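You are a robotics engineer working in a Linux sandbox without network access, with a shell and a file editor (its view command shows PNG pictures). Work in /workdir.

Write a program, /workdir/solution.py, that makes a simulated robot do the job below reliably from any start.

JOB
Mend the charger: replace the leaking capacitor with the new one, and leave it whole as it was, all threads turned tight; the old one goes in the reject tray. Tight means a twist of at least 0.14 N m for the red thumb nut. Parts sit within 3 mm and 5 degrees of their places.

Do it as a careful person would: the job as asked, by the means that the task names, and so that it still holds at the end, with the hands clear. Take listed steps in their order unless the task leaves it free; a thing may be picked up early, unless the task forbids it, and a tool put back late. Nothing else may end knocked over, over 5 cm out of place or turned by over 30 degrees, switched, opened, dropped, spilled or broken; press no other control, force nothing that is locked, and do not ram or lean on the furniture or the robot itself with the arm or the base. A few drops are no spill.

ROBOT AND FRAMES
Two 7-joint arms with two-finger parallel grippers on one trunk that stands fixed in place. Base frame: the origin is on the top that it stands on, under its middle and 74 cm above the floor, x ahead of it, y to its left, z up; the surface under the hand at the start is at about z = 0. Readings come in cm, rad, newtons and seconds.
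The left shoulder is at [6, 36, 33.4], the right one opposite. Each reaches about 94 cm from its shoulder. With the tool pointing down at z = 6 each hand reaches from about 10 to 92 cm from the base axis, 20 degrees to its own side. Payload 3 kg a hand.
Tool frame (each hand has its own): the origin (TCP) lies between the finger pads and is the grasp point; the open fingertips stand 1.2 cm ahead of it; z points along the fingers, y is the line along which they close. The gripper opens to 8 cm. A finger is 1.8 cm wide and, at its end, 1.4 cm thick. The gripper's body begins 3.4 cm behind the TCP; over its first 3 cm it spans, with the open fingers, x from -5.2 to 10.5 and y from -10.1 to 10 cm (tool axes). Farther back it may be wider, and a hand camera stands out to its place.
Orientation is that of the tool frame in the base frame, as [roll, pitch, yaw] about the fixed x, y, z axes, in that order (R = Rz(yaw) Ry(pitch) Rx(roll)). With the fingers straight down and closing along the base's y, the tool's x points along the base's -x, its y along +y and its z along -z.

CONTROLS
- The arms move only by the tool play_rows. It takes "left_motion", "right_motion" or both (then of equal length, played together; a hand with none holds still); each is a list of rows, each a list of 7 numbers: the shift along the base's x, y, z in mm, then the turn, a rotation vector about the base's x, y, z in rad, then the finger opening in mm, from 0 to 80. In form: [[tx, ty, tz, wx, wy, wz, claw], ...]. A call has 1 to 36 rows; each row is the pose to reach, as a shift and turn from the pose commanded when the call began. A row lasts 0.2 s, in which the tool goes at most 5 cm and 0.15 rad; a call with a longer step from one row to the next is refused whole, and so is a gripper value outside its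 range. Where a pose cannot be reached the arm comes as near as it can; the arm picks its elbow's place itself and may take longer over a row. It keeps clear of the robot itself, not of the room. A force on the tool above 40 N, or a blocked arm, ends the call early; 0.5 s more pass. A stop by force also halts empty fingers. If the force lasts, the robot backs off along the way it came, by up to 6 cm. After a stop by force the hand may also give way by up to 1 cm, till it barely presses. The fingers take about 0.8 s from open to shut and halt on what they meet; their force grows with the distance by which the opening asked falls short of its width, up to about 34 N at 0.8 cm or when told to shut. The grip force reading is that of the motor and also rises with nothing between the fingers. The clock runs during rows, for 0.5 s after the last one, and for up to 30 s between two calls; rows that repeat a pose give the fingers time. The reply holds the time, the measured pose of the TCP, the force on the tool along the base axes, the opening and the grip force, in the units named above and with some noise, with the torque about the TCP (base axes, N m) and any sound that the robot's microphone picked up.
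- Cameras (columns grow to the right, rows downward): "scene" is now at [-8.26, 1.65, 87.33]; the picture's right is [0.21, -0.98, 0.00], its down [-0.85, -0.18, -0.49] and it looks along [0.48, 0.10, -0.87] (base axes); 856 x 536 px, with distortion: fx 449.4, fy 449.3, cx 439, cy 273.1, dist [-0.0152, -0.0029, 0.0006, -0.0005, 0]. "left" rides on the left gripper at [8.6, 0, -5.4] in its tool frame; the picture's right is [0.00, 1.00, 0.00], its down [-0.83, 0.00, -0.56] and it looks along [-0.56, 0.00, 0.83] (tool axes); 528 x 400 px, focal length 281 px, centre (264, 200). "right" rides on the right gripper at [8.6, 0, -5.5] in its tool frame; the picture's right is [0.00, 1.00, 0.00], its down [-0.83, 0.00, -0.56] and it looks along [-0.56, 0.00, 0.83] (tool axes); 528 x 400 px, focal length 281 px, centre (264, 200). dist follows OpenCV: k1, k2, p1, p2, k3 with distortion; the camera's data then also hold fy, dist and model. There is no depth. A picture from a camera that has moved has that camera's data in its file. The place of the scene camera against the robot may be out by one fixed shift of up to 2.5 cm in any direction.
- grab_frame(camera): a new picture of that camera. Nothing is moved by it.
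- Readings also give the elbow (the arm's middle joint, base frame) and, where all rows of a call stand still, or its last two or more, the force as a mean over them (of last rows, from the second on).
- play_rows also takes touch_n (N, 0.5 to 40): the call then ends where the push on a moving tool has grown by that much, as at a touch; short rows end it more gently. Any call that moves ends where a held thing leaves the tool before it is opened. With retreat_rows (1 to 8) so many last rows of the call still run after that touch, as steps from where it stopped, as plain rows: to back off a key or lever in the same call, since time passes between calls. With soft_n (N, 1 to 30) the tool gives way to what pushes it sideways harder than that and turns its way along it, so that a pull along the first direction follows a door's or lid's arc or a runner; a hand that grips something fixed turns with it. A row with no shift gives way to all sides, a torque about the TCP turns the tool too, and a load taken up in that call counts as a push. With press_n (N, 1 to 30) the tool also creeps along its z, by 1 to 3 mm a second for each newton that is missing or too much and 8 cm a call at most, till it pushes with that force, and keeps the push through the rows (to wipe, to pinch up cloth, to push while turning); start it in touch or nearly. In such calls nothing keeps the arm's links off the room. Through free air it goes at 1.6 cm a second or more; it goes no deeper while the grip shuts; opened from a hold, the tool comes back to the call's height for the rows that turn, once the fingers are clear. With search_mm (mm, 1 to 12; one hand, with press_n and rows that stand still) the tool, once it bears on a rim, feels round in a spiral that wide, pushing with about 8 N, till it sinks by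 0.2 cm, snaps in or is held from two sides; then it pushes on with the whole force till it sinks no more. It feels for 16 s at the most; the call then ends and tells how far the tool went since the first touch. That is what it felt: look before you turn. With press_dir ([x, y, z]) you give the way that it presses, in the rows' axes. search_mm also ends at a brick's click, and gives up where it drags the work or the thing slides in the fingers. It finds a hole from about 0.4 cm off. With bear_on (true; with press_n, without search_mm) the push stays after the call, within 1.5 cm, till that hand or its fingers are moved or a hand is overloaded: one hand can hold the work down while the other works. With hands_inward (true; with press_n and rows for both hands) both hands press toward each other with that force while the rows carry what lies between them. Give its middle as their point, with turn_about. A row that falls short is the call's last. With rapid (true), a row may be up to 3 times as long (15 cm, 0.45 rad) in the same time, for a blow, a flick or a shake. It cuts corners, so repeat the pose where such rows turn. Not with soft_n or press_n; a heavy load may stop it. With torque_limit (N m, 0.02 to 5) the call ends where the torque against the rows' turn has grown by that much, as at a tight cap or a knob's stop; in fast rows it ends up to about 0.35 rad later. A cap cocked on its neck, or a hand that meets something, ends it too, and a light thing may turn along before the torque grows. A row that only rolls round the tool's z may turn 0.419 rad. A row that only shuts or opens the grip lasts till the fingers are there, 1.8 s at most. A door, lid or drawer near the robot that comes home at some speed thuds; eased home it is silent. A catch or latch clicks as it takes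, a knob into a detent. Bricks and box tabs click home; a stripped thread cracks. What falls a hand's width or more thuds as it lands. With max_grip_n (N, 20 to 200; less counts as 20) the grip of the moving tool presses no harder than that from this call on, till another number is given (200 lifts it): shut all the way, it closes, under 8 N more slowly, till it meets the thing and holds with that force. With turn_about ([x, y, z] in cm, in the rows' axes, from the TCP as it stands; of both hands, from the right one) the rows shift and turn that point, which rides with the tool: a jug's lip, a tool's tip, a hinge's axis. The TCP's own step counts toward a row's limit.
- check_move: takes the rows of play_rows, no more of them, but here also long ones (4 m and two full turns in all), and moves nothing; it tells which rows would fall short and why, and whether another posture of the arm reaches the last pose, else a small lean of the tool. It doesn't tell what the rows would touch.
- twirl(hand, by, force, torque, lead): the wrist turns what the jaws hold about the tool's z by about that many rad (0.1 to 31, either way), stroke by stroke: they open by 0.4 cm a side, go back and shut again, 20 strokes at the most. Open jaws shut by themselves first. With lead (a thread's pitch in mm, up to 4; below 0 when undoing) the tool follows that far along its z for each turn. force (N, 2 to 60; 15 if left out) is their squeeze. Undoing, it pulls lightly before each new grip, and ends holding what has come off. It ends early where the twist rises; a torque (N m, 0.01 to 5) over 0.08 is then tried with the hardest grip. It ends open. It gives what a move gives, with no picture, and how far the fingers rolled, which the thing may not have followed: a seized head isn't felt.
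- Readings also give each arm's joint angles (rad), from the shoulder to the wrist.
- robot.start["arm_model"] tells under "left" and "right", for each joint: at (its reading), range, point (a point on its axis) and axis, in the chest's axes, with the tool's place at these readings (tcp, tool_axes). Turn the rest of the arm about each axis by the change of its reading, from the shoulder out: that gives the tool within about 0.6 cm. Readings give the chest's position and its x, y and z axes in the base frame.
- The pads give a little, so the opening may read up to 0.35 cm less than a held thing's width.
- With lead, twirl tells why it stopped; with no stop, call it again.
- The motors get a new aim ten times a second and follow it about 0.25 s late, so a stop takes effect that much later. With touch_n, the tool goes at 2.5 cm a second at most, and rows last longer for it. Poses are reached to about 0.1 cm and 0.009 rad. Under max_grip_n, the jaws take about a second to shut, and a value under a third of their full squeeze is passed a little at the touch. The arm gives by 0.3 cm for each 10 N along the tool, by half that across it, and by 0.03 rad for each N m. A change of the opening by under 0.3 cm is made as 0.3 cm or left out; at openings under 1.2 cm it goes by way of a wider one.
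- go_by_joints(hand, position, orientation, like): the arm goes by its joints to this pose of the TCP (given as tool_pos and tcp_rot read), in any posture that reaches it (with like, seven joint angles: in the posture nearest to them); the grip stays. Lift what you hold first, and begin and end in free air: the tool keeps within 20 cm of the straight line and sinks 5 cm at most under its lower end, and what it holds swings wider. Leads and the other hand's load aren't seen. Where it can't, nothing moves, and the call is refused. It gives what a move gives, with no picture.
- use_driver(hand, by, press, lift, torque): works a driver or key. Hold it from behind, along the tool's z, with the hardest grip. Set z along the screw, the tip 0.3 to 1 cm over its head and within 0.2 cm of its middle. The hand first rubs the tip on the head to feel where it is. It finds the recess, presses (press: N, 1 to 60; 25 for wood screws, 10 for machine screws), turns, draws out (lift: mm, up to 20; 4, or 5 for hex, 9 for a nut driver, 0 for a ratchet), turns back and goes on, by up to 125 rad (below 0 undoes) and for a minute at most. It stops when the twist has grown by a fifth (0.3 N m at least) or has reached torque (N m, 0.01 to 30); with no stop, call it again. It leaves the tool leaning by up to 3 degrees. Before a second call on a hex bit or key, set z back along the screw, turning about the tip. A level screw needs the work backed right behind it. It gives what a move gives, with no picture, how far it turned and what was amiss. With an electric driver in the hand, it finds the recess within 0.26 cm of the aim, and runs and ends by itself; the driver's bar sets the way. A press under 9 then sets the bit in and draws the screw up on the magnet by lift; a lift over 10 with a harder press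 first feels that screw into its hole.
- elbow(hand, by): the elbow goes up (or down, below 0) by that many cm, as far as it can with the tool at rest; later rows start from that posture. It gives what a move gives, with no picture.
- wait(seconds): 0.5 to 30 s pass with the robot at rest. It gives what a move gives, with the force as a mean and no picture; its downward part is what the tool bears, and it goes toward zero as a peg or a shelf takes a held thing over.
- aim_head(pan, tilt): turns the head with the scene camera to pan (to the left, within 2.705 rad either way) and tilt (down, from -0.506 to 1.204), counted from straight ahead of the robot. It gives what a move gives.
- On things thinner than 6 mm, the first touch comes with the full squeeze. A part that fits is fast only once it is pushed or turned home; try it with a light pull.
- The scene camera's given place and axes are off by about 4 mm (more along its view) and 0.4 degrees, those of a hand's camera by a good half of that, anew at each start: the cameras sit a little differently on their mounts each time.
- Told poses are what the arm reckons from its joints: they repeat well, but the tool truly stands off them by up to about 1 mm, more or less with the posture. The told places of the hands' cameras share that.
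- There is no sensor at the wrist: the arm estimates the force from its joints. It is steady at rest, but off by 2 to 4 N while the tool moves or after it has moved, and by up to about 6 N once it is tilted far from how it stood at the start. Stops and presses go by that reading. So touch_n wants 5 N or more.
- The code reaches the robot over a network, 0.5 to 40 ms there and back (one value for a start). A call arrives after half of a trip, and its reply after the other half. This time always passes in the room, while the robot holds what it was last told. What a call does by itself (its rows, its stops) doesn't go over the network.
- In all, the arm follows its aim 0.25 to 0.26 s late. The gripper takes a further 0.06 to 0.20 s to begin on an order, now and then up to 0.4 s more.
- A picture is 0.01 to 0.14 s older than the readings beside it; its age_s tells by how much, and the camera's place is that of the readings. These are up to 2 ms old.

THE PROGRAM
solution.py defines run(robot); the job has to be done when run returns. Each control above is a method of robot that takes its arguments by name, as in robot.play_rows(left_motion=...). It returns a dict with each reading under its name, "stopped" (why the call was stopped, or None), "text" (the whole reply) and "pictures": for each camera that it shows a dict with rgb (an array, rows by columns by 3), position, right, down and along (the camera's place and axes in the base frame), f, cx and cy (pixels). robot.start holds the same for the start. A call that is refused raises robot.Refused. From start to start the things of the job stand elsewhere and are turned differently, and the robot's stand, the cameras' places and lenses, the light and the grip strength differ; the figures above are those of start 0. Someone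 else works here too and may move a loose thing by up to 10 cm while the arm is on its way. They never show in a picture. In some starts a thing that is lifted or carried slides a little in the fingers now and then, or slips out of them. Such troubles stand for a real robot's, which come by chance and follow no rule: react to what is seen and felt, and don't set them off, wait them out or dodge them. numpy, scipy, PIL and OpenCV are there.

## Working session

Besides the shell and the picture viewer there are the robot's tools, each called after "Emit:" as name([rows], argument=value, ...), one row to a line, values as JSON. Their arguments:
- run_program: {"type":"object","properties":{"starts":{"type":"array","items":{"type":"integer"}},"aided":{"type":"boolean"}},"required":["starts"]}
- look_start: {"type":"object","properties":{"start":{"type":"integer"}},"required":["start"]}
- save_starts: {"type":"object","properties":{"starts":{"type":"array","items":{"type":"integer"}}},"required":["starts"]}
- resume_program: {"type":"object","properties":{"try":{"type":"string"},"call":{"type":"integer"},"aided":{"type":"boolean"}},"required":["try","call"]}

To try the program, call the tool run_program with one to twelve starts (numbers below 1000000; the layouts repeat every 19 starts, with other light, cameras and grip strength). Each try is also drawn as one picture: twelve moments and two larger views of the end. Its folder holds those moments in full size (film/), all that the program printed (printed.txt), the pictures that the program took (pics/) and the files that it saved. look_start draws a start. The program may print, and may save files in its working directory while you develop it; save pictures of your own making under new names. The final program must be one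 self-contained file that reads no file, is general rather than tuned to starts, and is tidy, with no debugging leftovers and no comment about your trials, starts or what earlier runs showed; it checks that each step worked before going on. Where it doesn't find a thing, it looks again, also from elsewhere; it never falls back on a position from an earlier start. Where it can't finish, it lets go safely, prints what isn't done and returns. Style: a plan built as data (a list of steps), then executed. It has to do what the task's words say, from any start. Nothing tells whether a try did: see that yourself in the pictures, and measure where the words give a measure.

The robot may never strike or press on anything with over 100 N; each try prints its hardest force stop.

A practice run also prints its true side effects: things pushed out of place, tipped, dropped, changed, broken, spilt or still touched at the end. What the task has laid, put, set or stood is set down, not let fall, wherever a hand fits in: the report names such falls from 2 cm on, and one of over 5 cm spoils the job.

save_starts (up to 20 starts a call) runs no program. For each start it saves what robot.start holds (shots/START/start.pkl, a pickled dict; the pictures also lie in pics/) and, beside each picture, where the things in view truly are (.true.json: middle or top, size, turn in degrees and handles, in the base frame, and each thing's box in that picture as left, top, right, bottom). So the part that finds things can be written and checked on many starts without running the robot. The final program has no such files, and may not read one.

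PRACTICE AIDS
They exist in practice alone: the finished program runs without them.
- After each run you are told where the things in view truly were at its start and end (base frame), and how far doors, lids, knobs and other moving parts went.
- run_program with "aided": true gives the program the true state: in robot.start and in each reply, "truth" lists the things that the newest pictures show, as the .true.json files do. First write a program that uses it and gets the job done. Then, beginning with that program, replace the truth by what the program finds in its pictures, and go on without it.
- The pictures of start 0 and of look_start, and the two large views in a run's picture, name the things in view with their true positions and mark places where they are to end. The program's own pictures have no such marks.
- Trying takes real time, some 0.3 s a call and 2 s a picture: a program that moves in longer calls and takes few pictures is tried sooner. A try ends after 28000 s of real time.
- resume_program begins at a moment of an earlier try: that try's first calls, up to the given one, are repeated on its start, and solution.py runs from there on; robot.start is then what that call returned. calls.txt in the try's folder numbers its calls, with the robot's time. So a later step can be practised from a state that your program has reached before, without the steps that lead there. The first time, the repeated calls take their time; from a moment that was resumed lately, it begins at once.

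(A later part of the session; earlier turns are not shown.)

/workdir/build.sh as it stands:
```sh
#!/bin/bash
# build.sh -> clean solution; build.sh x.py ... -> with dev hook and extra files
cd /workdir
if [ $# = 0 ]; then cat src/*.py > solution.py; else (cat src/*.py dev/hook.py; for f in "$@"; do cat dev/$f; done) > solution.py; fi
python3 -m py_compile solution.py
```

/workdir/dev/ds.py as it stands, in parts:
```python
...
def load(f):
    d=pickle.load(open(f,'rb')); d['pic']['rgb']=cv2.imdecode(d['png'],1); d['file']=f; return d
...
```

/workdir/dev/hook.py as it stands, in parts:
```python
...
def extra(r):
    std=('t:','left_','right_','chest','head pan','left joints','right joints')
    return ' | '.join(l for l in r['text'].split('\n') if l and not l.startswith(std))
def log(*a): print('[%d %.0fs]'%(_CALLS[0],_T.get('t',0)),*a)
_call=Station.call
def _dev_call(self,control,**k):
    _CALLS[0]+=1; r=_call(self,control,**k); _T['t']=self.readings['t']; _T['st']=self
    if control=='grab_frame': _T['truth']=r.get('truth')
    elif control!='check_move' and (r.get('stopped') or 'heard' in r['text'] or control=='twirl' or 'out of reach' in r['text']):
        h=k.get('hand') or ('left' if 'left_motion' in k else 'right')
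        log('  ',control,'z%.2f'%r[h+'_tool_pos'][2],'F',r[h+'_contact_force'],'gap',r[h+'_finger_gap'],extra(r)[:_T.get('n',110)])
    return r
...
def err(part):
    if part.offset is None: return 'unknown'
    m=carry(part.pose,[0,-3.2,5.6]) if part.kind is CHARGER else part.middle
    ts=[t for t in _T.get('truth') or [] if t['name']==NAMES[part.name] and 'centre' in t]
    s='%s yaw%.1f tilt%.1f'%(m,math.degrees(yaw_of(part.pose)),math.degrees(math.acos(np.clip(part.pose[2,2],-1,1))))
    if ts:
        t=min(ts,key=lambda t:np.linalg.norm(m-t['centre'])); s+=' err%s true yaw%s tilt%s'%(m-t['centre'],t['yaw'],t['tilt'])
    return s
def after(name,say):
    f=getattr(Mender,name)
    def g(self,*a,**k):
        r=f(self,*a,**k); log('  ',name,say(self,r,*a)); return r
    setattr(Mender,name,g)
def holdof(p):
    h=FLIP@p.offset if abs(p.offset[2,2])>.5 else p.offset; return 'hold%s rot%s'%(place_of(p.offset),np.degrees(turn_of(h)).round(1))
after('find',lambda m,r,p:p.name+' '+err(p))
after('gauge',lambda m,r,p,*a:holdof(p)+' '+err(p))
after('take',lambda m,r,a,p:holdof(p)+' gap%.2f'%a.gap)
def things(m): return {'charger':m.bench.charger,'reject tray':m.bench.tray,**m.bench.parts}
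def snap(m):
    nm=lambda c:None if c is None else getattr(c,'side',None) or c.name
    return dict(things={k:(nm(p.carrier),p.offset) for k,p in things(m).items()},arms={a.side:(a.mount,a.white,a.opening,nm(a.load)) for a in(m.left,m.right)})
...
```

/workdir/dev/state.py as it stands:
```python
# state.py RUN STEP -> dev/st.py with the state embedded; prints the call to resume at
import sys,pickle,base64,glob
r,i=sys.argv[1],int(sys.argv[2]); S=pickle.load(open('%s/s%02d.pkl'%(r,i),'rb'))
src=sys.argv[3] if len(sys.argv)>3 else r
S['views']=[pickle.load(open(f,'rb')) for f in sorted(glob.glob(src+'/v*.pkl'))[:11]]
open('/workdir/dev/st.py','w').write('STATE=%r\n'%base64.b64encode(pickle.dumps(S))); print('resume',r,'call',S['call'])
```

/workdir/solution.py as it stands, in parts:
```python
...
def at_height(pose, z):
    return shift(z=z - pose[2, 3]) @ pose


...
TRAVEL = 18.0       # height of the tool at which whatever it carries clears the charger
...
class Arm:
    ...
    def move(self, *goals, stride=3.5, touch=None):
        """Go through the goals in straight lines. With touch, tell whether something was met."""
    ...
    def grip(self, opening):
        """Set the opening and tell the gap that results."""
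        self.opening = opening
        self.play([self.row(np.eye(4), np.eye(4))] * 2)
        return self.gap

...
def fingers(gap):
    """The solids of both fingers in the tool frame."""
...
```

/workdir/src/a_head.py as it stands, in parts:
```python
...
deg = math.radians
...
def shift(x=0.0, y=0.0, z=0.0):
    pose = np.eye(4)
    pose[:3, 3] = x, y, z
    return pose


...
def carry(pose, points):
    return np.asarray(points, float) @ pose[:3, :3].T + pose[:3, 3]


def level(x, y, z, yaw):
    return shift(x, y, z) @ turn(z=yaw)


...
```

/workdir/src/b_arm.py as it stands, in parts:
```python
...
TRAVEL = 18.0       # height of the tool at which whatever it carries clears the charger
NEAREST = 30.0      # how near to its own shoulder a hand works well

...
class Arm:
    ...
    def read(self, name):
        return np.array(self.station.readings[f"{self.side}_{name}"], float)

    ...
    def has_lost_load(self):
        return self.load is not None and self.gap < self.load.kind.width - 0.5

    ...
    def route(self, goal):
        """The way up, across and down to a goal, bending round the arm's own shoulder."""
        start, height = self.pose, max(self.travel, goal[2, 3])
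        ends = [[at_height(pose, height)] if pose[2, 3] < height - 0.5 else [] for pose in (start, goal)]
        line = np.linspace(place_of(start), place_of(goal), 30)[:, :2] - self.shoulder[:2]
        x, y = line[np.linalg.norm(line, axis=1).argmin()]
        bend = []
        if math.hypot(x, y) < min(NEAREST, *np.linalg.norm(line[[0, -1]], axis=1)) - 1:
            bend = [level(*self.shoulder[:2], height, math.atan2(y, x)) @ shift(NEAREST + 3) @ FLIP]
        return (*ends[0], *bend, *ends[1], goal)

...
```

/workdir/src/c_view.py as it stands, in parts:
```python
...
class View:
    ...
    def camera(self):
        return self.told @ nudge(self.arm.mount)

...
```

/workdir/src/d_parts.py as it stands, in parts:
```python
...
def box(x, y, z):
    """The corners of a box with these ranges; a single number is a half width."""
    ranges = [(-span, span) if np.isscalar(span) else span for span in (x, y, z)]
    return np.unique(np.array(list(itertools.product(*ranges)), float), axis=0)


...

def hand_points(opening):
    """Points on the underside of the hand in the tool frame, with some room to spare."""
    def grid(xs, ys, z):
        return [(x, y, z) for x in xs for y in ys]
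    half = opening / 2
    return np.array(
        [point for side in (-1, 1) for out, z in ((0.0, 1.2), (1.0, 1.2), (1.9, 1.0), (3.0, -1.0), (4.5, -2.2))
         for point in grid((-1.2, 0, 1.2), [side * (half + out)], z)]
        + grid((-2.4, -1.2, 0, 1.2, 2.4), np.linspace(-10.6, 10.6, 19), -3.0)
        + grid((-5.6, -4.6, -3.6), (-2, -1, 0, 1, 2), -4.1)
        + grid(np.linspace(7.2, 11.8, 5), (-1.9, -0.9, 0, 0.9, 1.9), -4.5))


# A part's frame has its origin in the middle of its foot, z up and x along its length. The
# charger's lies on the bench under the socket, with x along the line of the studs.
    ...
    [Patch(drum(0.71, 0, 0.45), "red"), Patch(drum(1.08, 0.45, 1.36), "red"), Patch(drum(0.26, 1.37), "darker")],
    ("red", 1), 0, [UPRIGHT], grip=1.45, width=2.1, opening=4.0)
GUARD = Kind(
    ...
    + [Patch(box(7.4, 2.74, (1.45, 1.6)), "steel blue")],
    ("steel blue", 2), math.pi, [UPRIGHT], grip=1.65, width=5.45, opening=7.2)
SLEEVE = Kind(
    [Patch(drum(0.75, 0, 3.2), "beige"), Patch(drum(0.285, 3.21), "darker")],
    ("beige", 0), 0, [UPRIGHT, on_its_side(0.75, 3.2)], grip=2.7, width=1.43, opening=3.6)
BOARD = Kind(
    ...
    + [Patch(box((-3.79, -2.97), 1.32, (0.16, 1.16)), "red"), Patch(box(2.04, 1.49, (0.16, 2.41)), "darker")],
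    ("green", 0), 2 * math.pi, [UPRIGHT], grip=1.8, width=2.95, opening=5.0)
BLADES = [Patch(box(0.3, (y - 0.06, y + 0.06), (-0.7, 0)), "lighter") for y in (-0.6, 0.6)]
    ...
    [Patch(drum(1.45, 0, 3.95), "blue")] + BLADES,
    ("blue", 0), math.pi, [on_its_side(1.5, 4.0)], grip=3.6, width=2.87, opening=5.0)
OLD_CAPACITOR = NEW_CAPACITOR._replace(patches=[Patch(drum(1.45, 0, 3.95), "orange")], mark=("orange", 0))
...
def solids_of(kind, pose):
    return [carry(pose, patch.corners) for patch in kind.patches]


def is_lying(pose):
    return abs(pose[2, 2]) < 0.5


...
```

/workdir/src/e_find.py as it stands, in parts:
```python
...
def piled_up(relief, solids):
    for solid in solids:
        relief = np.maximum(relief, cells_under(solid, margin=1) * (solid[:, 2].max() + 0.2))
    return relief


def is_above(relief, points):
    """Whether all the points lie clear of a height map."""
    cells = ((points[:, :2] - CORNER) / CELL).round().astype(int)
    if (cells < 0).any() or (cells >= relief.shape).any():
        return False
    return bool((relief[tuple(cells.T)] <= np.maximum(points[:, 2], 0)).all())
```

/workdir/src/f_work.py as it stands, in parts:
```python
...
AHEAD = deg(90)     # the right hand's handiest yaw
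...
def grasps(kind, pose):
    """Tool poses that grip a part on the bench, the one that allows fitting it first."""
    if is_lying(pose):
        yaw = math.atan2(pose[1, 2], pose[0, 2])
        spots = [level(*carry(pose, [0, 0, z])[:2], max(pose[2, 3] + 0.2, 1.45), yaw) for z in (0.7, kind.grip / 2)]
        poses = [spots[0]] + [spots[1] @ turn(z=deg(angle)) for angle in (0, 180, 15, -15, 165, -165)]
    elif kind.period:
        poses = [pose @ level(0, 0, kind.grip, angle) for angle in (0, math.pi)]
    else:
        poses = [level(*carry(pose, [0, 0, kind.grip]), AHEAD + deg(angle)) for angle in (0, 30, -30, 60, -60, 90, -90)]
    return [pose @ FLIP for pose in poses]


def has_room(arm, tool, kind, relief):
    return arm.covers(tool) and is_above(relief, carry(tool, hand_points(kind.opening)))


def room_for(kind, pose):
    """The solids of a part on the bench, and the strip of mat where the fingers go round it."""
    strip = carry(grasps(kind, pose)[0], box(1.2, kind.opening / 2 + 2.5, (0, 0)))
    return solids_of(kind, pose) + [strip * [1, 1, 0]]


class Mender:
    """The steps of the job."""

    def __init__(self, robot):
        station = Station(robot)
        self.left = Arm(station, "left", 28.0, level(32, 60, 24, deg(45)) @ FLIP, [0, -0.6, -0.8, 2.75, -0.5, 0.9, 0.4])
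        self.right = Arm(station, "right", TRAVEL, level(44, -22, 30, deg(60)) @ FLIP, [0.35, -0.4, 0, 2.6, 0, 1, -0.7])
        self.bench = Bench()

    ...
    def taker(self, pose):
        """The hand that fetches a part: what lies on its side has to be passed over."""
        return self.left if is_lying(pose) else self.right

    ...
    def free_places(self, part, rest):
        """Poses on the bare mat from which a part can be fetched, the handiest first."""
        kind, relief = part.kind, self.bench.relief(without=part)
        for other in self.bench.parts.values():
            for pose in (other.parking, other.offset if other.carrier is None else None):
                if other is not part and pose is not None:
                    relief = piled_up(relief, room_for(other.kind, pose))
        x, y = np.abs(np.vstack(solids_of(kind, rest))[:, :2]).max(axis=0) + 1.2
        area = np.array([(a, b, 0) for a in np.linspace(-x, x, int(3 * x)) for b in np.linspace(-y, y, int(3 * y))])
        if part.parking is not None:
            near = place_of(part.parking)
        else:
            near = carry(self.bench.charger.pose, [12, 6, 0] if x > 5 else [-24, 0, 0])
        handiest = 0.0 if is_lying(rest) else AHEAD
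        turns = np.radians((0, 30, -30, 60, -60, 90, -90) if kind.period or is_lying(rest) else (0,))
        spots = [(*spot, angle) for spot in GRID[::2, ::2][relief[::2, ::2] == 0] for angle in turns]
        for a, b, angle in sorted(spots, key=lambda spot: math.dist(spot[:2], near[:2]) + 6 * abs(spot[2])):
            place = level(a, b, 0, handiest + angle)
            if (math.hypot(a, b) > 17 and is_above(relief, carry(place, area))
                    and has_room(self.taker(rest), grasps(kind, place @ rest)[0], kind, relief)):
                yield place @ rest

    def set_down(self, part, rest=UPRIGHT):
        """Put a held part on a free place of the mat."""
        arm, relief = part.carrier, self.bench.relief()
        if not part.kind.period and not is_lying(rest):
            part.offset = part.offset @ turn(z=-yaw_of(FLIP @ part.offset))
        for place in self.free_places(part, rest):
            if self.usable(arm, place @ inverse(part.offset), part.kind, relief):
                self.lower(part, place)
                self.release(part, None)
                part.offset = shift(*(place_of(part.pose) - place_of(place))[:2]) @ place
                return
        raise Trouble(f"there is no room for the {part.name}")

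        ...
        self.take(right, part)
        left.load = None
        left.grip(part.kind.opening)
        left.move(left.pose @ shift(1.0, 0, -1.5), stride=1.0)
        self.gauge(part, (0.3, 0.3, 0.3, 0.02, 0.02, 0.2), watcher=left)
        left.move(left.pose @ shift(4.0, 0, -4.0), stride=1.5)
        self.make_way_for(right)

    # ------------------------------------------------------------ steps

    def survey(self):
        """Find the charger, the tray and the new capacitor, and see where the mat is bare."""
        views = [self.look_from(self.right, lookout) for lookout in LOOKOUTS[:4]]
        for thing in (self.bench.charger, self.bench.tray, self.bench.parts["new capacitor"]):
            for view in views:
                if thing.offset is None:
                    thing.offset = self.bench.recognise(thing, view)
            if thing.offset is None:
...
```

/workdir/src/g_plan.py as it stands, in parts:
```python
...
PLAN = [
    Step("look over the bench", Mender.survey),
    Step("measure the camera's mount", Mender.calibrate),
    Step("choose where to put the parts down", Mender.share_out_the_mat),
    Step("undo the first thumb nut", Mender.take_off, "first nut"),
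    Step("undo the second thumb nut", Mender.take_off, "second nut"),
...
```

View /tmp/m.png

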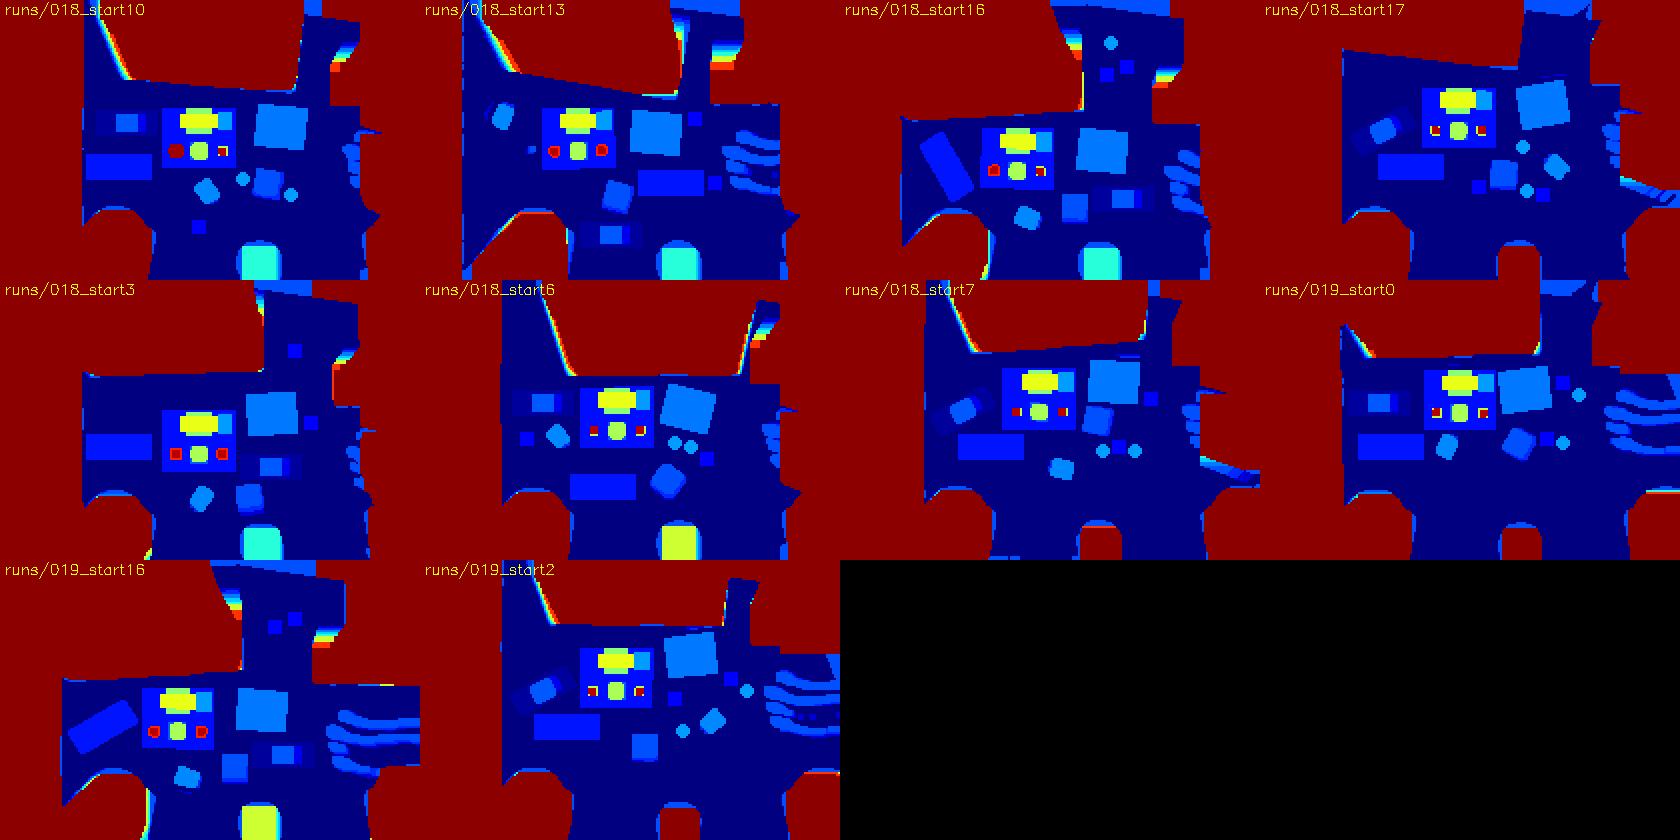

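```bash
cd /workdir && python3 - <<'EOF'
p='src/f_work.py'; s=open(p).read()
i=s.index('def room_for'); j=s.index('class Mender')
s=s[:i]+'''def finger_room(kind, pose):
    """The strip of mat where the fingers go round a part."""
    return carry(grasps(kind, pose)[0], box(1.0, kind.opening / 2 + 2.0, (0, 0))) * [1, 1, 0]


'''+s[j:]
i=s.index('        kind, relief = part.kind, self.bench.relief(without=part)\n'); j=s.index('    def set_down')
s=s[:i]+'''        kind, charger, relief = part.kind, self.bench.charger, self.bench.relief(without=part)
        for other in self.bench.parts.values():
            for pose in (other.parking, other.offset if other.carrier is None else None):
                if other is not part and pose is not None:
                    handled_meanwhile = other.seat[2, 3] <= part.seat[2, 3]
                    strips = [finger_room(other.kind, pose)] if handled_meanwhile else []
                    relief = piled_up(relief, solids_of(other.kind, pose) + strips)
        x, y = np.abs(np.vstack(solids_of(kind, rest))[:, :2]).max(axis=0) + 1.0
        area = np.array([(a, b, 0) for a in np.linspace(-x, x, int(3 * x)) for b in np.linspace(-y, y, int(3 * y))])
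        near = carry(charger.pose, [12, 6, 0] if x > 5 else [-24, 0, 0]) if part.parking is None else part.parking[:3, 3]
        free = (relief == 0) & (GRID[..., 0] < charger.pose[0, 3] + 10) & (np.linalg.norm(GRID, axis=2) > 17)
        spots = itertools.product(GRID[::2, ::2][free[::2, ::2]], np.radians((0, 30, -30, 60, -60, 90, -90)))
        for spot, angle in sorted(spots, key=lambda pair: math.dist(pair[0], near[:2]) + 6 * abs(pair[1])):
            place = level(*spot, 0, angle if is_lying(rest) else AHEAD + angle)
            if is_above(relief, carry(place, area)) and has_room(self.taker(rest), grasps(kind, place @ rest)[0], kind, relief):
                yield place @ rest

'''+s[j:]
s=s.replace('''    elif kind.period:
        poses = [pose @ level(0, 0, kind.grip, angle) for angle in (0, math.pi)]
    else:
        poses = [level(*carry(pose, [0, 0, kind.grip]), AHEAD + deg(angle)) for angle in (0, 30, -30, 60, -60, 90, -90)]
''','''    else:
        angles = (0, 180) if kind.period else (0, 30, -30, 60, -60, 90, -90, 120, -120, 150, -150, 180)
        poses = [pose @ level(0, 0, kind.grip, deg(angle)) for angle in angles]
''')
open(p,'w').write(s)
p='src/b_arm.py'; s=open(p).read()
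s=s.replace("NEAREST = 30.0","NEAREST = 28.5")
s=s.replace("shift(NEAREST + 3)","shift(NEAREST + 4)")
open(p,'w').write(s)
EOF
python3 dev/park.py
```

```text
runs/018_start10 ['n22,-11,0', 'b34,33,90', 'f28,-15,120', 's26,-4,150', 'g24,35,90', 'f16,-9,90', 's21,4,90'] 0.4s
runs/018_start13 ['n26,-6,0', 'b7,17,90', 'f24,12,30', 's33,-8,0', 'g20,2,90', 'f36,-4,90', 's20,-9,90'] 0.9s
runs/018_start16 ['n25,-13,0', 'b16,-6,90', 'f32,-11,180', 's3,17,180', 'g24,39,120', 'NONE first nut', 'NONE second nut'] 2.0s
runs/018_start17 ['n28,-9,0', 'b33,36,90', 'f33,1,120', 's17,-9,90', 'g25,27,90', 'f28,-1,90', 's18,-5,90'] 0.6s
runs/018_start3 ['n20,-14,0', 'b19,-3,90', 'f25,-8,180', 's31,32,90', 'g24,35,90', 'f30,-12,90', 's6,17,150'] 1.4s
runs/018_start6 ['n25,-11,0', 'b34,34,90', 'f20,-11,90', 's25,1,90', 'g14,19,90', 'f21,-7,90', 's22,-3,90'] 0.4s
runs/018_start7 ['n29,-9,0', 'b32,34,120', 'f24,-9,90', 's25,-5,90', 'g24,27,90', 'f36,-13,90', 's25,-13,90'] 0.3s
runs/019_start0 ['n30,-11,0', 'b32,35,90', 'f39,-11,90', 's25,-11,90', 'g24,32,90', 'f26,-7,90', 's37,-15,90'] 0.3s
runs/019_start16 ['n25,-13,0', 'b17,-6,90', 'f32,-11,180', 's3,17,180', 'g24,39,120', 'NONE first nut', 'NONE second nut'] 2.4s
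runs/019_start2 ['n31,-8,0', 'b33,36,90', 'f32,-16,90', 's32,0,90', 'g25,28,90', 'f36,-13,90', 's27,-14,90'] 0.3s
```

View /tmp/m.png

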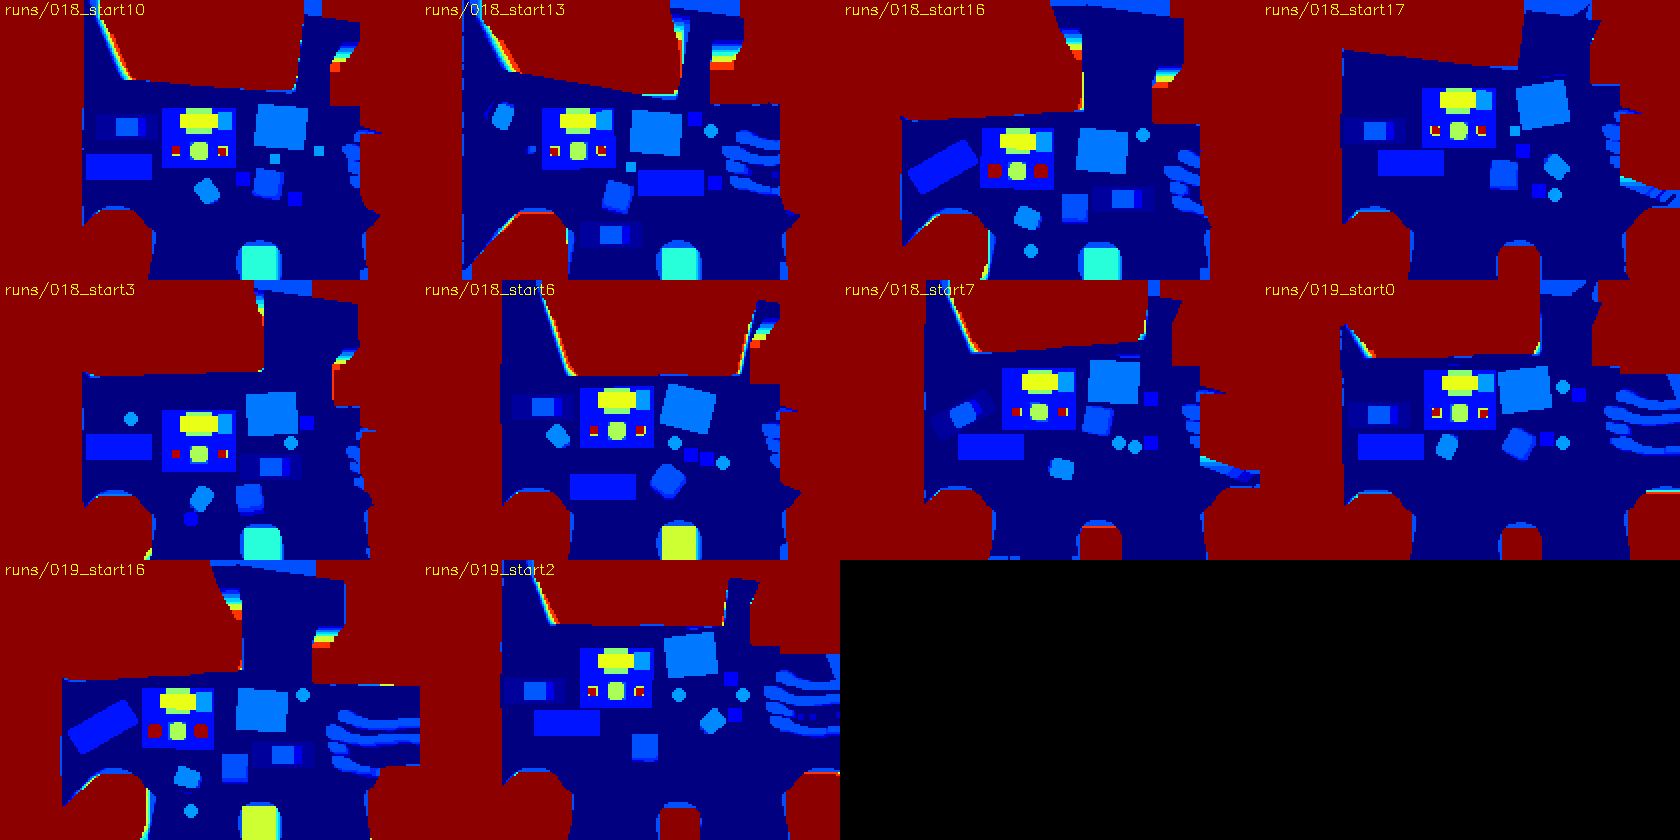

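```bash
cd /workdir && python3 - <<'EOF'
p='src/d_parts.py'; s=open(p).read()
i=s.index('def hand_points'); j=s.index("# A part's frame")
s=s[:i]+'''def hand_points(opening):
    """Points on the underside of the hand in the tool frame: fingers, body, motor and camera."""
    def grid(xs, ys, z):
        return [(x, y, z) for x in xs for y in ys]
    half = opening / 2
    return np.array(
        [point for side in (-1, 1) for out, z in ((0.0, 1.2), (0.7, 1.2), (1.4, 1.2), (2.6, -1.0), (3.9, -2.2))
         for point in grid((-0.9, 0, 0.9), [side * (half + out)], z)]
        + grid((-2.1, -1.0, 0, 1.0, 2.1), np.linspace(-10.2, 10.2, 19), -3.2)
        + grid((-5.3, -4.3, -3.3), (-1.7, -0.8, 0, 0.8, 1.7), -4.3)
        + grid(np.linspace(7.4, 11.4, 5), (-1.5, -0.7, 0, 0.7, 1.5), -4.7))


'''+s[j:]
s=s.replace("width=2.1, opening=4.0","width=2.1, opening=3.4").replace("width=1.43, opening=3.6","width=1.43, opening=2.8").replace("width=2.95, opening=5.0","width=2.95, opening=4.4").replace("width=2.87, opening=5.0","width=2.87, opening=4.6").replace("opening=7.2","opening=7.0")
open(p,'w').write(s)
p='src/f_work.py'; s=open(p).read()
s=s.replace("box(1.0, kind.opening / 2 + 2.0, (0, 0))","box(0.7, kind.opening / 2 + 1.5, (0, 0))")
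s=s.replace("(GRID[..., 0] < charger.pose[0, 3] + 10) & (np.linalg.norm(GRID, axis=2) > 17)","(GRID[..., 0] > 11) & (GRID[..., 0] < charger.pose[0, 3] + 11)")
open(p,'w').write(s)
EOF
python3 dev/park.py
```

```text
runs/018_start10 ['n22,-10,0', 'b31,35,90', 'f26,-4,150', 's21,4,90', 'g24,35,90', 'f28,-15,120', 's16,-9,90'] 0.4s
runs/018_start13 ['n25,-3,0', 'b13,3,90', 'f30,-7,120', 's23,13,90', 'g20,2,90', 'f35,-3,90', 's22,-9,90'] 0.7s
runs/018_start16 ['n22,-12,0', 'b17,-6,90', 'f20,5,30', 's30,35,0', 'g24,40,90', 'f32,-10,90', 's29,-14,0'] 0.7s
runs/018_start17 ['n28,-9,0', 'b32,35,90', 'f23,-2,90', 's26,-15,60', 'g25,27,90', 'f28,-2,90', 's32,-15,150'] 0.4s
runs/018_start3 ['n20,-9,0', 'b31,33,90', 'f22,-2,90', 's13,-8,90', 'g24,35,90', 'f27,-13,90', 's17,-5,90'] 0.2s
runs/018_start6 ['n25,-11,0', 'b34,33,90', 'f20,-11,90', 's25,1,90', 'g14,19,90', 'f22,-7,90', 's23,-3,90'] 0.3s
runs/018_start7 ['n29,-9,0', 'b31,35,90', 'f26,-5,90', 's24,-9,90', 'g24,27,90', 'f36,-13,90', 's26,-13,90'] 0.2s
runs/019_start0 ['n30,-11,0', 'b31,35,90', 'f38,-11,90', 's25,-11,90', 'g24,31,90', 'f27,-7,90', 's35,-16,90'] 0.3s
runs/019_start16 ['n22,-12,0', 'b17,-6,90', 'f20,5,30', 's30,35,0', 'g24,40,90', 'f32,-10,90', 's29,-14,0'] 0.9s
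runs/019_start2 ['n31,-8,0', 'b32,36,90', 'f33,-1,90', 's27,-1,90', 'g25,28,90', 'f36,-13,90', 's30,-15,90'] 0.3s
```

```bash
cd /workdir && cat >> src/g_plan.py <<'EOF'
TRIES = 4


def carry_out(mender, step):
    """Do one step, trying again after a trouble; tell whether it is done."""
    for _ in range(TRIES):
        try:
            mender.recover()
            step.action(mender, *([step.part] if step.part else []))
            return True
        except Trouble as trouble:
            print(f"While trying to {step.words}: {trouble}.")
    return False


def run(robot):
    mender = Mender(robot)
    for number, step in enumerate(PLAN):
        if not carry_out(mender, step):
            print("Not done: " + "; ".join(left.words for left in PLAN[number:-1]) + ".")
            return
    print("The charger is mended.")
EOF
python3 - <<'EOF'
p='/workdir/src/f_work.py'; s=open(p).read()
s=s.replace('''    # ------------------------------------------------------------ steps
''','''    def recover(self):
        """Lift a hand that was left low down, and note a part that has left the fingers."""
        for arm in (self.left, self.right):
            if arm.has_lost_load():
                part, arm.load = arm.load, None
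                part.carrier = part.offset = None
                arm.grip(part.kind.opening)
            if arm.pose[2, 3] < TRAVEL - 1:
                arm.move(at_height(arm.pose, TRAVEL), stride=1.5)

    # ------------------------------------------------------------ steps
''')
open(p,'w').write(s)
p='/workdir/dev/hook.py'; s=open(p).read()
s=s.replace("def log(*a): print('[%d %.0fs]'%(_CALLS[0],_T.get('t',0)),*a)","""_print=print
def log(*a):
    with open('log.txt','a') as f: _print('[%d %.0f]'%(_CALLS[0],_T.get('t',0)),*a,file=f)
def print(*a): log('***',*a); _print(_CALLS[0],*a)""")
s=s.replace("control=='twirl' or","control=='twirl' or 'press_n' in k or")
s=s.replace("extra(r)[:_T.get('n',110)])","extra(r).replace('the force on the tool changed by as much as was asked','TOUCH').split('; the commanded pose')[0][:300],'T%s'%r[h+'_torque'] if control=='twirl' else '')")
s=s.replace("    def g(self,*a,**k):\n        r=f(self,*a,**k); log('  ',name,say(self,r,*a)); return r","    def g(self,*a,**k):\n        r=f(self,*a,**k); log('  ',name,say(self,r,*a)); return r")
i=s.index('def snap(m)')
s=s[:i]+'''_fit=fit
def fit(*a,**k):
    r=_fit(*a,**k); _T['sup']=r.support; return r
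after('slide_home',lambda m,r,p:'%s left %.2f F%s'%(p.name,r,m.right.read('contact_force')))
def snap(m,full=False):
    nm=lambda c:None if c is None else getattr(c,'side',None) or c.name
    return dict(things={k:(nm(p.carrier),p.offset) for k,p in things(m).items()},parking={k:p.parking for k,p in things(m).items()},heights=m.bench.heights.astype(np.uint8) if full else None,arms={a.side:(a.mount,a.white,a.opening,nm(a.load)) for a in(m.left,m.right)})
def restore(m,s):
    by={**things(m),'left':m.left,'right':m.right,None:None}
    for k,(c,o) in s['things'].items(): by[k].carrier,by[k].offset,by[k].parking=by[c],o,s['parking'][k]
    for k,(mo,w,op,l) in s['arms'].items(): a=by[k]; a.mount,a.white,a.opening,a.load=mo,w,op,by[l]
    m.bench.heights=s['heights'].astype(np.float32)
def resumed(robot):
    S=_pk.loads(__import__('zlib').decompress(_b64.b64decode(STATE))); robot.start['arm_model']=S['arm_model']; m=_T['m']=Mender(robot); restore(m,S['state']); _CALLS[0]=S['call']
    return m
_carry_out=carry_out
def carry_out(m,step):
    _T['m']=m; i=_T['step']=PLAN.index(step)
    _pk.dump(dict(state=snap(m,True),call=_CALLS[0],arm_model=m.right.station.readings['arm_model']),open('s%02d.pkl'%i,'wb'))
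    log('STEP',i,step.words,'j',m.right.read('joint angles')[[0,1,2,6]].round(1))
    return _carry_out(m,step)
def steps(m,a,b=None):
    for s in PLAN[a:b]:
        if not carry_out(m,s): return print('gave up')
_run=run
def guarded(f,*a):
    try: f(*a)
    except Exception as e: log(_tb.format_exc()); print('CRASH',repr(e)[:200],_tb.extract_tb(e.__traceback__)[-1][1:3])
def run(robot): guarded(_run,robot)
'''
s=s.replace("after('gauge',lambda m,r,p,*a:holdof(p)+' '+err(p))","after('gauge',lambda m,r,p,*a:holdof(p)+' s%.2f '%_T['sup']+err(p))")
s=s.replace("true yaw%s tilt%s","true %s/%s")
open(p,'w').write(s)
open('/workdir/dev/state.py','w').write('''# state.py RUN STEP -> dev/st.py with the state embedded; prints the call to resume at
import sys,pickle,base64,zlib
r,i=sys.argv[1],int(sys.argv[2]); S=pickle.load(open('%s/s%02d.pkl'%(r,i),'rb'))
open('/workdir/dev/st.py','w').write('STATE=%r\\n'%base64.b64encode(zlib.compress(pickle.dumps(S)))); print('resume',r,'call',S['call'])
''')
EOF
echo "" > dev/full.py; ./build.sh full.py; python3 -m pyflakes solution.py 2>/dev/null | head
```

```text
(no output)
```

Emit:
run_program(starts=[2,0,16,13,3,9], aided=true)

```text
start 2: the program ran to its end; ended at 645 s after 186 calls; force stops 0; side effects: leaking capacitor is still touched; picture: runs/020_start2/film.png
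truly, at the start (base frame, cm): regulator board middle [32.8, 15.0, 7.9], turned -90.0 degrees; slotted guard middle [32.8, 15.0, 9.5], turned -90.0 degrees; new capacitor middle [25.0, -8.4, 1.5], turned 135.0 degrees; red thumb nut middle [32.8, 20.8, 10.9], turned -90.0 degrees; red thumb nut middle [32.8, 9.2, 10.9], turned -90.0 degrees; leaking capacitor middle [32.8, 15.0, 4.2], turned -90.0 degrees; reject tray top [41.8, -3.3, 0.4], turned 97.0 degrees; charger middle [36.0, 15.0, 5.6], turned -90.0 degrees; charger leaflet middle [59.4, 10.4, 13.3], turned -90.0 degrees; wiring chart middle [64.9, -48.0, 13.3], turned -90.0 degrees; reject tray middle [41.8, -3.3, 1.4], turned -83.0 degrees; red plug middle [36.3, -26.2, 0.7], turned -20.0 degrees
truly, at the end (base frame, cm): regulator board middle [30.9, 35.0, 1.3], turned -90.0 degrees; spacer sleeve middle [31.8, -17.0, 1.6], turned -90.0 degrees; spacer sleeve middle [33.0, -2.0, 1.6], turned -91.0 degrees; slotted guard middle [22.9, 26.0, 0.8], turned -90.0 degrees; new capacitor middle [25.0, -8.4, 1.5], turned 135.0 degrees; red thumb nut middle [25.9, -14.3, 0.7], turned 112.0 degrees; red thumb nut middle [37.9, -14.3, 0.7], turned -113.0 degrees; leaking capacitor middle [40.9, -3.3, 16.3], turned -136.0 degrees; reject tray top [41.8, -3.3, 0.4], turned 97.0 degrees; reject tray middle [41.8, -3.3, 1.4], turned -83.0 degrees; charger leaflet middle [59.4, 10.4, 13.3], turned -90.0 degrees; charger middle [35.8, 15.1, 5.6], turned -91.0 degrees; yellow plug middle [32.6, -23.4, 0.7], turned -20.0 degrees; red plug middle [36.3, -26.2, 0.7], turned -20.0 degrees; black plug middle [28.7, -24.2, 0.7], turned -20.0 degrees; capacitor holder middle [19.2, 8.4, 0.6], turned -92.0 degrees
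171 While trying to put the leaking capacitor in the reject tray: the old capacitor was not seen in the fingers.
176 While trying to put the leaking capacitor in the reject tray: the old capacitor was not seen in the fingers.
181 While trying to put the leaking capacitor in the reject tray: the old capacitor was not seen in the fingers.
186 While trying to put the leaking capacitor in the reject tray: the old capacitor was not seen in the fingers.
186 Not done: put the leaking capacitor in the reject tray; plug in the new capacitor; put the board back; put the second sleeve back; put the first sleeve back; put the guard back; turn the second thumb nut tight; turn the first thumb nut tight.

start 0: the program ran to its end; ended at 649 s after 182 calls; force stops 0; side effects: leaking capacitor is still touched; picture: runs/020_start0/film.png
truly, at the start (base frame, cm): regulator board middle [32.8, 15.0, 7.9], turned -90.0 degrees; slotted guard middle [32.8, 15.0, 9.5], turned -90.0 degrees; new capacitor middle [24.1, 18.1, 1.5], turned 151.0 degrees; red thumb nut middle [32.8, 20.8, 10.9], turned -90.0 degrees; red thumb nut middle [32.8, 9.2, 10.9], turned -90.0 degrees; leaking capacitor middle [32.8, 15.0, 4.2], turned -90.0 degrees; reject tray top [38.5, -1.2, 0.4], turned 97.0 degrees; charger leaflet middle [56.7, 16.7, 13.3], turned -89.0 degrees; reject tray middle [38.5, -1.2, 1.4], turned -83.0 degrees; charger middle [36.0, 15.0, 5.6], turned -90.0 degrees; red plug middle [36.3, -26.2, 0.7], turned -20.0 degrees; yellow plug middle [32.6, -23.4, 0.7], turned -20.0 degrees; capacitor holder middle [25.1, 0.4, 0.6], turned -119.0 degrees; black plug middle [28.7, -24.2, 0.7], turned -20.0 degrees
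truly, at the end (base frame, cm): regulator board middle [31.1, 35.0, 1.3], turned -90.0 degrees; spacer sleeve middle [26.0, -10.9, 1.6], turned -90.0 degrees; spacer sleeve middle [39.0, -10.9, 1.6], turned -90.0 degrees; slotted guard middle [15.1, 20.1, 0.8], turned -90.0 degrees; new capacitor middle [24.1, 18.1, 1.5], turned 151.0 degrees; red thumb nut middle [35.7, -11.4, 0.7], turned 95.0 degrees; red thumb nut middle [28.0, -7.1, 0.7], turned -113.0 degrees; leaking capacitor middle [37.7, -1.5, 16.2], turned -136.0 degrees; reject tray top [38.5, -1.2, 0.4], turned 97.0 degrees; reject tray middle [38.5, -1.2, 1.4], turned -83.0 degrees; capacitor holder middle [25.1, 0.4, 0.6], turned -119.0 degrees; charger middle [35.9, 14.9, 5.6], turned -90.0 degrees; charger leaflet middle [56.7, 16.7, 13.3], turned -89.0 degrees; yellow plug middle [32.6, -23.4, 0.7], turned -20.0 degrees; black plug middle [28.7, -24.2, 0.7], turned -20.0 degrees; red plug middle [36.3, -26.2, 0.7], turned -20.0 degrees
167 While trying to put the leaking capacitor in the reject tray: the old capacitor was not seen in the fingers.
172 While trying to put the leaking capacitor in the reject tray: the old capacitor was not seen in the fingers.
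177 While trying to put the leaking capacitor in the reject tray: the old capacitor was not seen in the fingers.
182 While trying to put the leaking capacitor in the reject tray: the old capacitor was not seen in the fingers.
182 Not done: put the leaking capacitor in the reject tray; plug in the new capacitor; put the board back; put the second sleeve back; put the first sleeve back; put the guard back; turn the second thumb nut tight; turn the first thumb nut tight.

start 16: the program ran to its end; ended at 458 s after 147 calls; force stops 0; side effects: none; picture: runs/020_start16/film.png
truly, at the start (base frame, cm): regulator board middle [22.8, 20.0, 7.9], turned -90.0 degrees; slotted guard middle [22.8, 20.0, 9.5], turned -90.0 degrees; new capacitor middle [11.3, 17.3, 1.5], turned -106.0 degrees; red thumb nut middle [22.8, 25.8, 10.9], turned -90.0 degrees; red thumb nut middle [22.8, 14.2, 10.9], turned -90.0 degrees; leaking capacitor middle [22.8, 20.0, 4.2], turned -90.0 degrees; reject tray top [27.9, -0.5, 0.4], turned 86.0 degrees; charger leaflet middle [46.4, 26.0, 13.3], turned -87.0 degrees; charger middle [26.0, 20.0, 5.6], turned -90.0 degrees; reject tray middle [27.9, -0.5, 1.4], turned -94.0 degrees
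truly, at the end (base frame, cm): regulator board middle [22.8, 20.0, 7.9], turned -90.0 degrees; spacer sleeve middle [22.8, 25.8, 8.5], turned -90.0 degrees; slotted guard middle [22.8, 20.0, 9.5], turned -90.0 degrees; new capacitor middle [11.3, 17.3, 1.5], turned -106.0 degrees; red thumb nut middle [22.8, 25.8, 10.9], turned -90.0 degrees; red thumb nut middle [32.9, -10.1, 0.7], turned -173.0 degrees; leaking capacitor middle [22.8, 20.0, 4.2], turned -90.0 degrees; reject tray top [27.9, -0.5, 0.4], turned 86.0 degrees; charger middle [26.0, 20.0, 5.6], turned -90.0 degrees; charger leaflet middle [46.4, 26.0, 13.3], turned -87.0 degrees; capacitor holder middle [13.9, 6.1, 0.6], turned -91.0 degrees; reject tray middle [27.9, -0.5, 1.4], turned -94.0 degrees; yellow plug middle [22.6, -18.4, 0.7], turned -20.0 degrees
27 While trying to measure the camera's mount: the charger was not seen clearly.
47 While trying to measure the camera's mount: the charger was not seen clearly.
67 While trying to measure the camera's mount: the charger was not seen clearly.
135 While trying to undo the second thumb nut: the right hand cannot reach [23. 26. 14.].
139 While trying to undo the second thumb nut: the right hand cannot reach [23. 26. 14.].
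143 While trying to undo the second thumb nut: the right hand cannot reach [23. 26. 14.].
147 While trying to undo the second thumb nut: the right hand cannot reach [23. 26. 14.].
147 Not done: undo the second thumb nut; lift off the guard; lift off the first sleeve; lift off the second sleeve; lift off the board; put the leaking capacitor in the reject tray; plug in the new capacitor; put the board back; put the second sleeve back; put the first sleeve back; put the guard back; turn the second thumb nut tight; turn the first thumb nut tight.

start 13: the program ran to its end; ended at 577 s after 144 calls; force stops 0; side effects: regulator is still touched; picture: runs/020_start13/film.png
truly, at the start (base frame, cm): regulator board middle [27.8, 25.0, 7.9], turned -90.0 degrees; slotted guard middle [27.8, 25.0, 9.5], turned -90.0 degrees; new capacitor middle [36.6, 43.4, 1.5], turned -31.0 degrees; red thumb nut middle [27.8, 30.8, 10.9], turned -90.0 degrees; red thumb nut middle [27.8, 19.2, 10.9], turned -90.0 degrees; leaking capacitor middle [27.8, 25.0, 4.2], turned -90.0 degrees; reject tray top [32.1, 5.7, 0.4], turned 87.0 degrees; charger leaflet middle [54.2, 20.5, 13.3], turned -100.0 degrees; charger middle [31.0, 25.0, 5.6], turned -90.0 degrees; reject tray middle [32.1, 5.7, 1.4], turned -93.0 degrees
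truly, at the end (base frame, cm): regulator board middle [27.8, 25.1, 17.4], turned -91.0 degrees; spacer sleeve middle [16.9, -8.0, 1.6], turned -90.0 degrees; spacer sleeve middle [29.9, -6.9, 1.6], turned -16.0 degrees; slotted guard middle [19.9, 2.9, 0.8], turned -90.0 degrees; new capacitor middle [36.6, 43.4, 1.5], turned -31.0 degrees; red thumb nut middle [33.9, -10.0, 0.7], turned 22.0 degrees; red thumb nut middle [35.9, -3.1, 0.7], turned 102.0 degrees; leaking capacitor middle [27.8, 25.1, 4.2], turned -91.0 degrees; reject tray top [32.1, 5.7, 0.4], turned 87.0 degrees; charger middle [31.0, 25.1, 5.6], turned -91.0 degrees; capacitor holder middle [16.5, 15.3, 0.6], turned -105.0 degrees; reject tray middle [32.1, 5.7, 1.4], turned -93.0 degrees; charger leaflet middle [54.2, 20.5, 13.3], turned -100.0 degrees; yellow plug middle [27.6, -13.4, 0.7], turned -20.0 degrees; black plug middle [23.7, -14.2, 0.7], turned -20.0 degrees; white plug middle [20.0, -15.4, 0.7], turned -20.0 degrees
144 While trying to lift off the board: there is no room for the board.
144 While trying to lift off the board: there is no room for the board.
144 While trying to lift off the board: there is no room for the board.
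144 While trying to lift off the board: there is no room for the board.
144 Not done: lift off the board; put the leaking capacitor in the reject tray; plug in the new capacitor; put the board back; put the second sleeve back; put the first sleeve back; put the guard back; turn the second thumb nut tight; turn the first thumb nut tight.

start 3: the program ran to its end; ended at 498 s after 89 calls; force stops 0; side effects: power guard is still touched; picture: runs/020_start3/film.png
truly, at the start (base frame, cm): regulator board middle [22.8, 15.0, 7.9], turned -90.0 degrees; slotted guard middle [22.8, 15.0, 9.5], turned -90.0 degrees; new capacitor middle [12.1, 14.3, 1.5], turned -30.0 degrees; red thumb nut middle [22.8, 20.8, 10.9], turned -90.0 degrees; red thumb nut middle [22.8, 9.2, 10.9], turned -90.0 degrees; reject tray top [32.5, -3.2, 0.4], turned 93.0 degrees; charger leaflet middle [52.4, 20.7, 13.3], turned -88.0 degrees; reject tray middle [32.5, -3.2, 1.4], turned -87.0 degrees; charger middle [26.0, 15.0, 5.6], turned -90.0 degrees
truly, at the end (base frame, cm): regulator board middle [22.8, 15.0, 7.9], turned -90.0 degrees; spacer sleeve middle [22.7, 20.8, 8.5], turned -90.0 degrees; spacer sleeve middle [22.8, 9.2, 8.5], turned -90.0 degrees; slotted guard middle [22.7, 15.0, 17.2], turned -90.0 degrees; new capacitor middle [12.1, 14.3, 1.5], turned -30.0 degrees; red thumb nut middle [17.0, -5.1, 0.7], turned 112.0 degrees; red thumb nut middle [26.0, -14.1, 0.7], turned 67.0 degrees; charger middle [26.0, 15.0, 5.6], turned -90.0 degrees; capacitor holder middle [11.5, 2.9, 0.6], turned -80.0 degrees; reject tray middle [32.5, -3.2, 1.4], turned -87.0 degrees; charger leaflet middle [52.4, 20.7, 13.3], turned -88.0 degrees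; yellow plug middle [22.6, -23.4, 0.7], turned -20.0 degrees; black plug middle [18.7, -24.2, 0.7], turned -20.0 degrees; white plug middle [15.0, -25.4, 0.7], turned -20.0 degrees; red plug middle [26.3, -26.2, 0.7], turned -20.0 degrees
89 While trying to lift off the guard: there is no room for the guard.
89 While trying to lift off the guard: there is no room for the guard.
89 While trying to lift off the guard: there is no room for the guard.
89 While trying to lift off the guard: there is no room for the guard.
89 Not done: lift off the guard; lift off the first sleeve; lift off the second sleeve; lift off the board; put the leaking capacitor in the reject tray; plug in the new capacitor; put the board back; put the second sleeve back; put the first sleeve back; put the guard back; turn the second thumb nut tight; turn the first thumb nut tight.

start 9: the program ran to its end; ended at 589 s after 158 calls; force stops 0; side effects: none; picture: runs/020_start9/film.png
truly, at the start (base frame, cm): regulator board middle [32.8, 25.0, 7.9], turned -90.0 degrees; slotted guard middle [32.8, 25.0, 9.5], turned -90.0 degrees; new capacitor middle [20.3, 21.4, 1.5], turned 86.0 degrees; red thumb nut middle [32.8, 30.8, 10.9], turned -90.0 degrees; red thumb nut middle [32.8, 19.2, 10.9], turned -90.0 degrees; leaking capacitor middle [32.8, 25.0, 4.2], turned -90.0 degrees; reject tray top [39.5, 6.7, 0.4], turned 72.0 degrees; reject tray middle [39.5, 6.7, 1.4], turned -108.0 degrees; charger leaflet middle [61.2, 26.4, 13.3], turned -93.0 degrees; capacitor holder middle [28.5, 4.9, 0.6], turned -78.0 degrees; red plug middle [36.3, -16.2, 0.7], turned -20.0 degrees; charger middle [36.0, 25.0, 5.6], turned -90.0 degrees; yellow plug middle [32.6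, -13.4, 0.7], turned -20.0 degrees; black plug middle [28.7, -14.2, 0.7], turned -20.0 degrees
truly, at the end (base frame, cm): regulator board middle [30.4, 26.3, 7.9], turned -103.0 degrees; spacer sleeve middle [31.7, 31.9, 8.5], turned -66.0 degrees; slotted guard middle [30.6, 26.2, 10.1], turned -108.0 degrees; new capacitor middle [20.3, 21.4, 1.5], turned 86.0 degrees; red thumb nut middle [26.9, -6.1, 0.7], turned 130.0 degrees; red thumb nut middle [29.0, 20.6, 11.4], turned 55.0 degrees; leaking capacitor middle [30.3, 26.2, 4.2], turned -103.0 degrees; reject tray top [39.5, 6.7, 0.4], turned 72.0 degrees; charger middle [33.4, 25.5, 5.6], turned -103.0 degrees; reject tray middle [39.5, 6.7, 1.4], turned -108.0 degrees; charger leaflet middle [61.2, 26.4, 13.3], turned -93.0 degrees; capacitor holder middle [28.5, 4.9, 0.6], turned -78.0 degrees; yellow plug middle [32.6, -13.4, 0.7], turned -20.0 degrees; black plug middle [28.7, -14.2, 0.7], turned -20.0 degrees; red plug middle [36.3, -16.2, 0.7], turned -20.0 degrees; white plug middle [25.0, -15.4, 0.7], turned -20.0 degrees
42 While trying to undo the first thumb nut: the first nut slipped out of the fingers.
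80 While trying to lift off the guard: the guard slipped out of the fingers.
98 While trying to lift off the first sleeve: the charger was not seen clearly.
118 While trying to lift off the first sleeve: the charger was not seen clearly.
138 While trying to lift off the first sleeve: the charger was not seen clearly.
158 While trying to lift off the first sleeve: the charger was not seen clearly.
158 Not done: lift off the first sleeve; lift off the second sleeve; lift off the board; put the leaking capacitor in the reject tray; plug in the new capacitor; put the board back; put the second sleeve back; put the first sleeve back; put the guard back; turn the second thumb nut tight; turn the first thumb nut tight.
```

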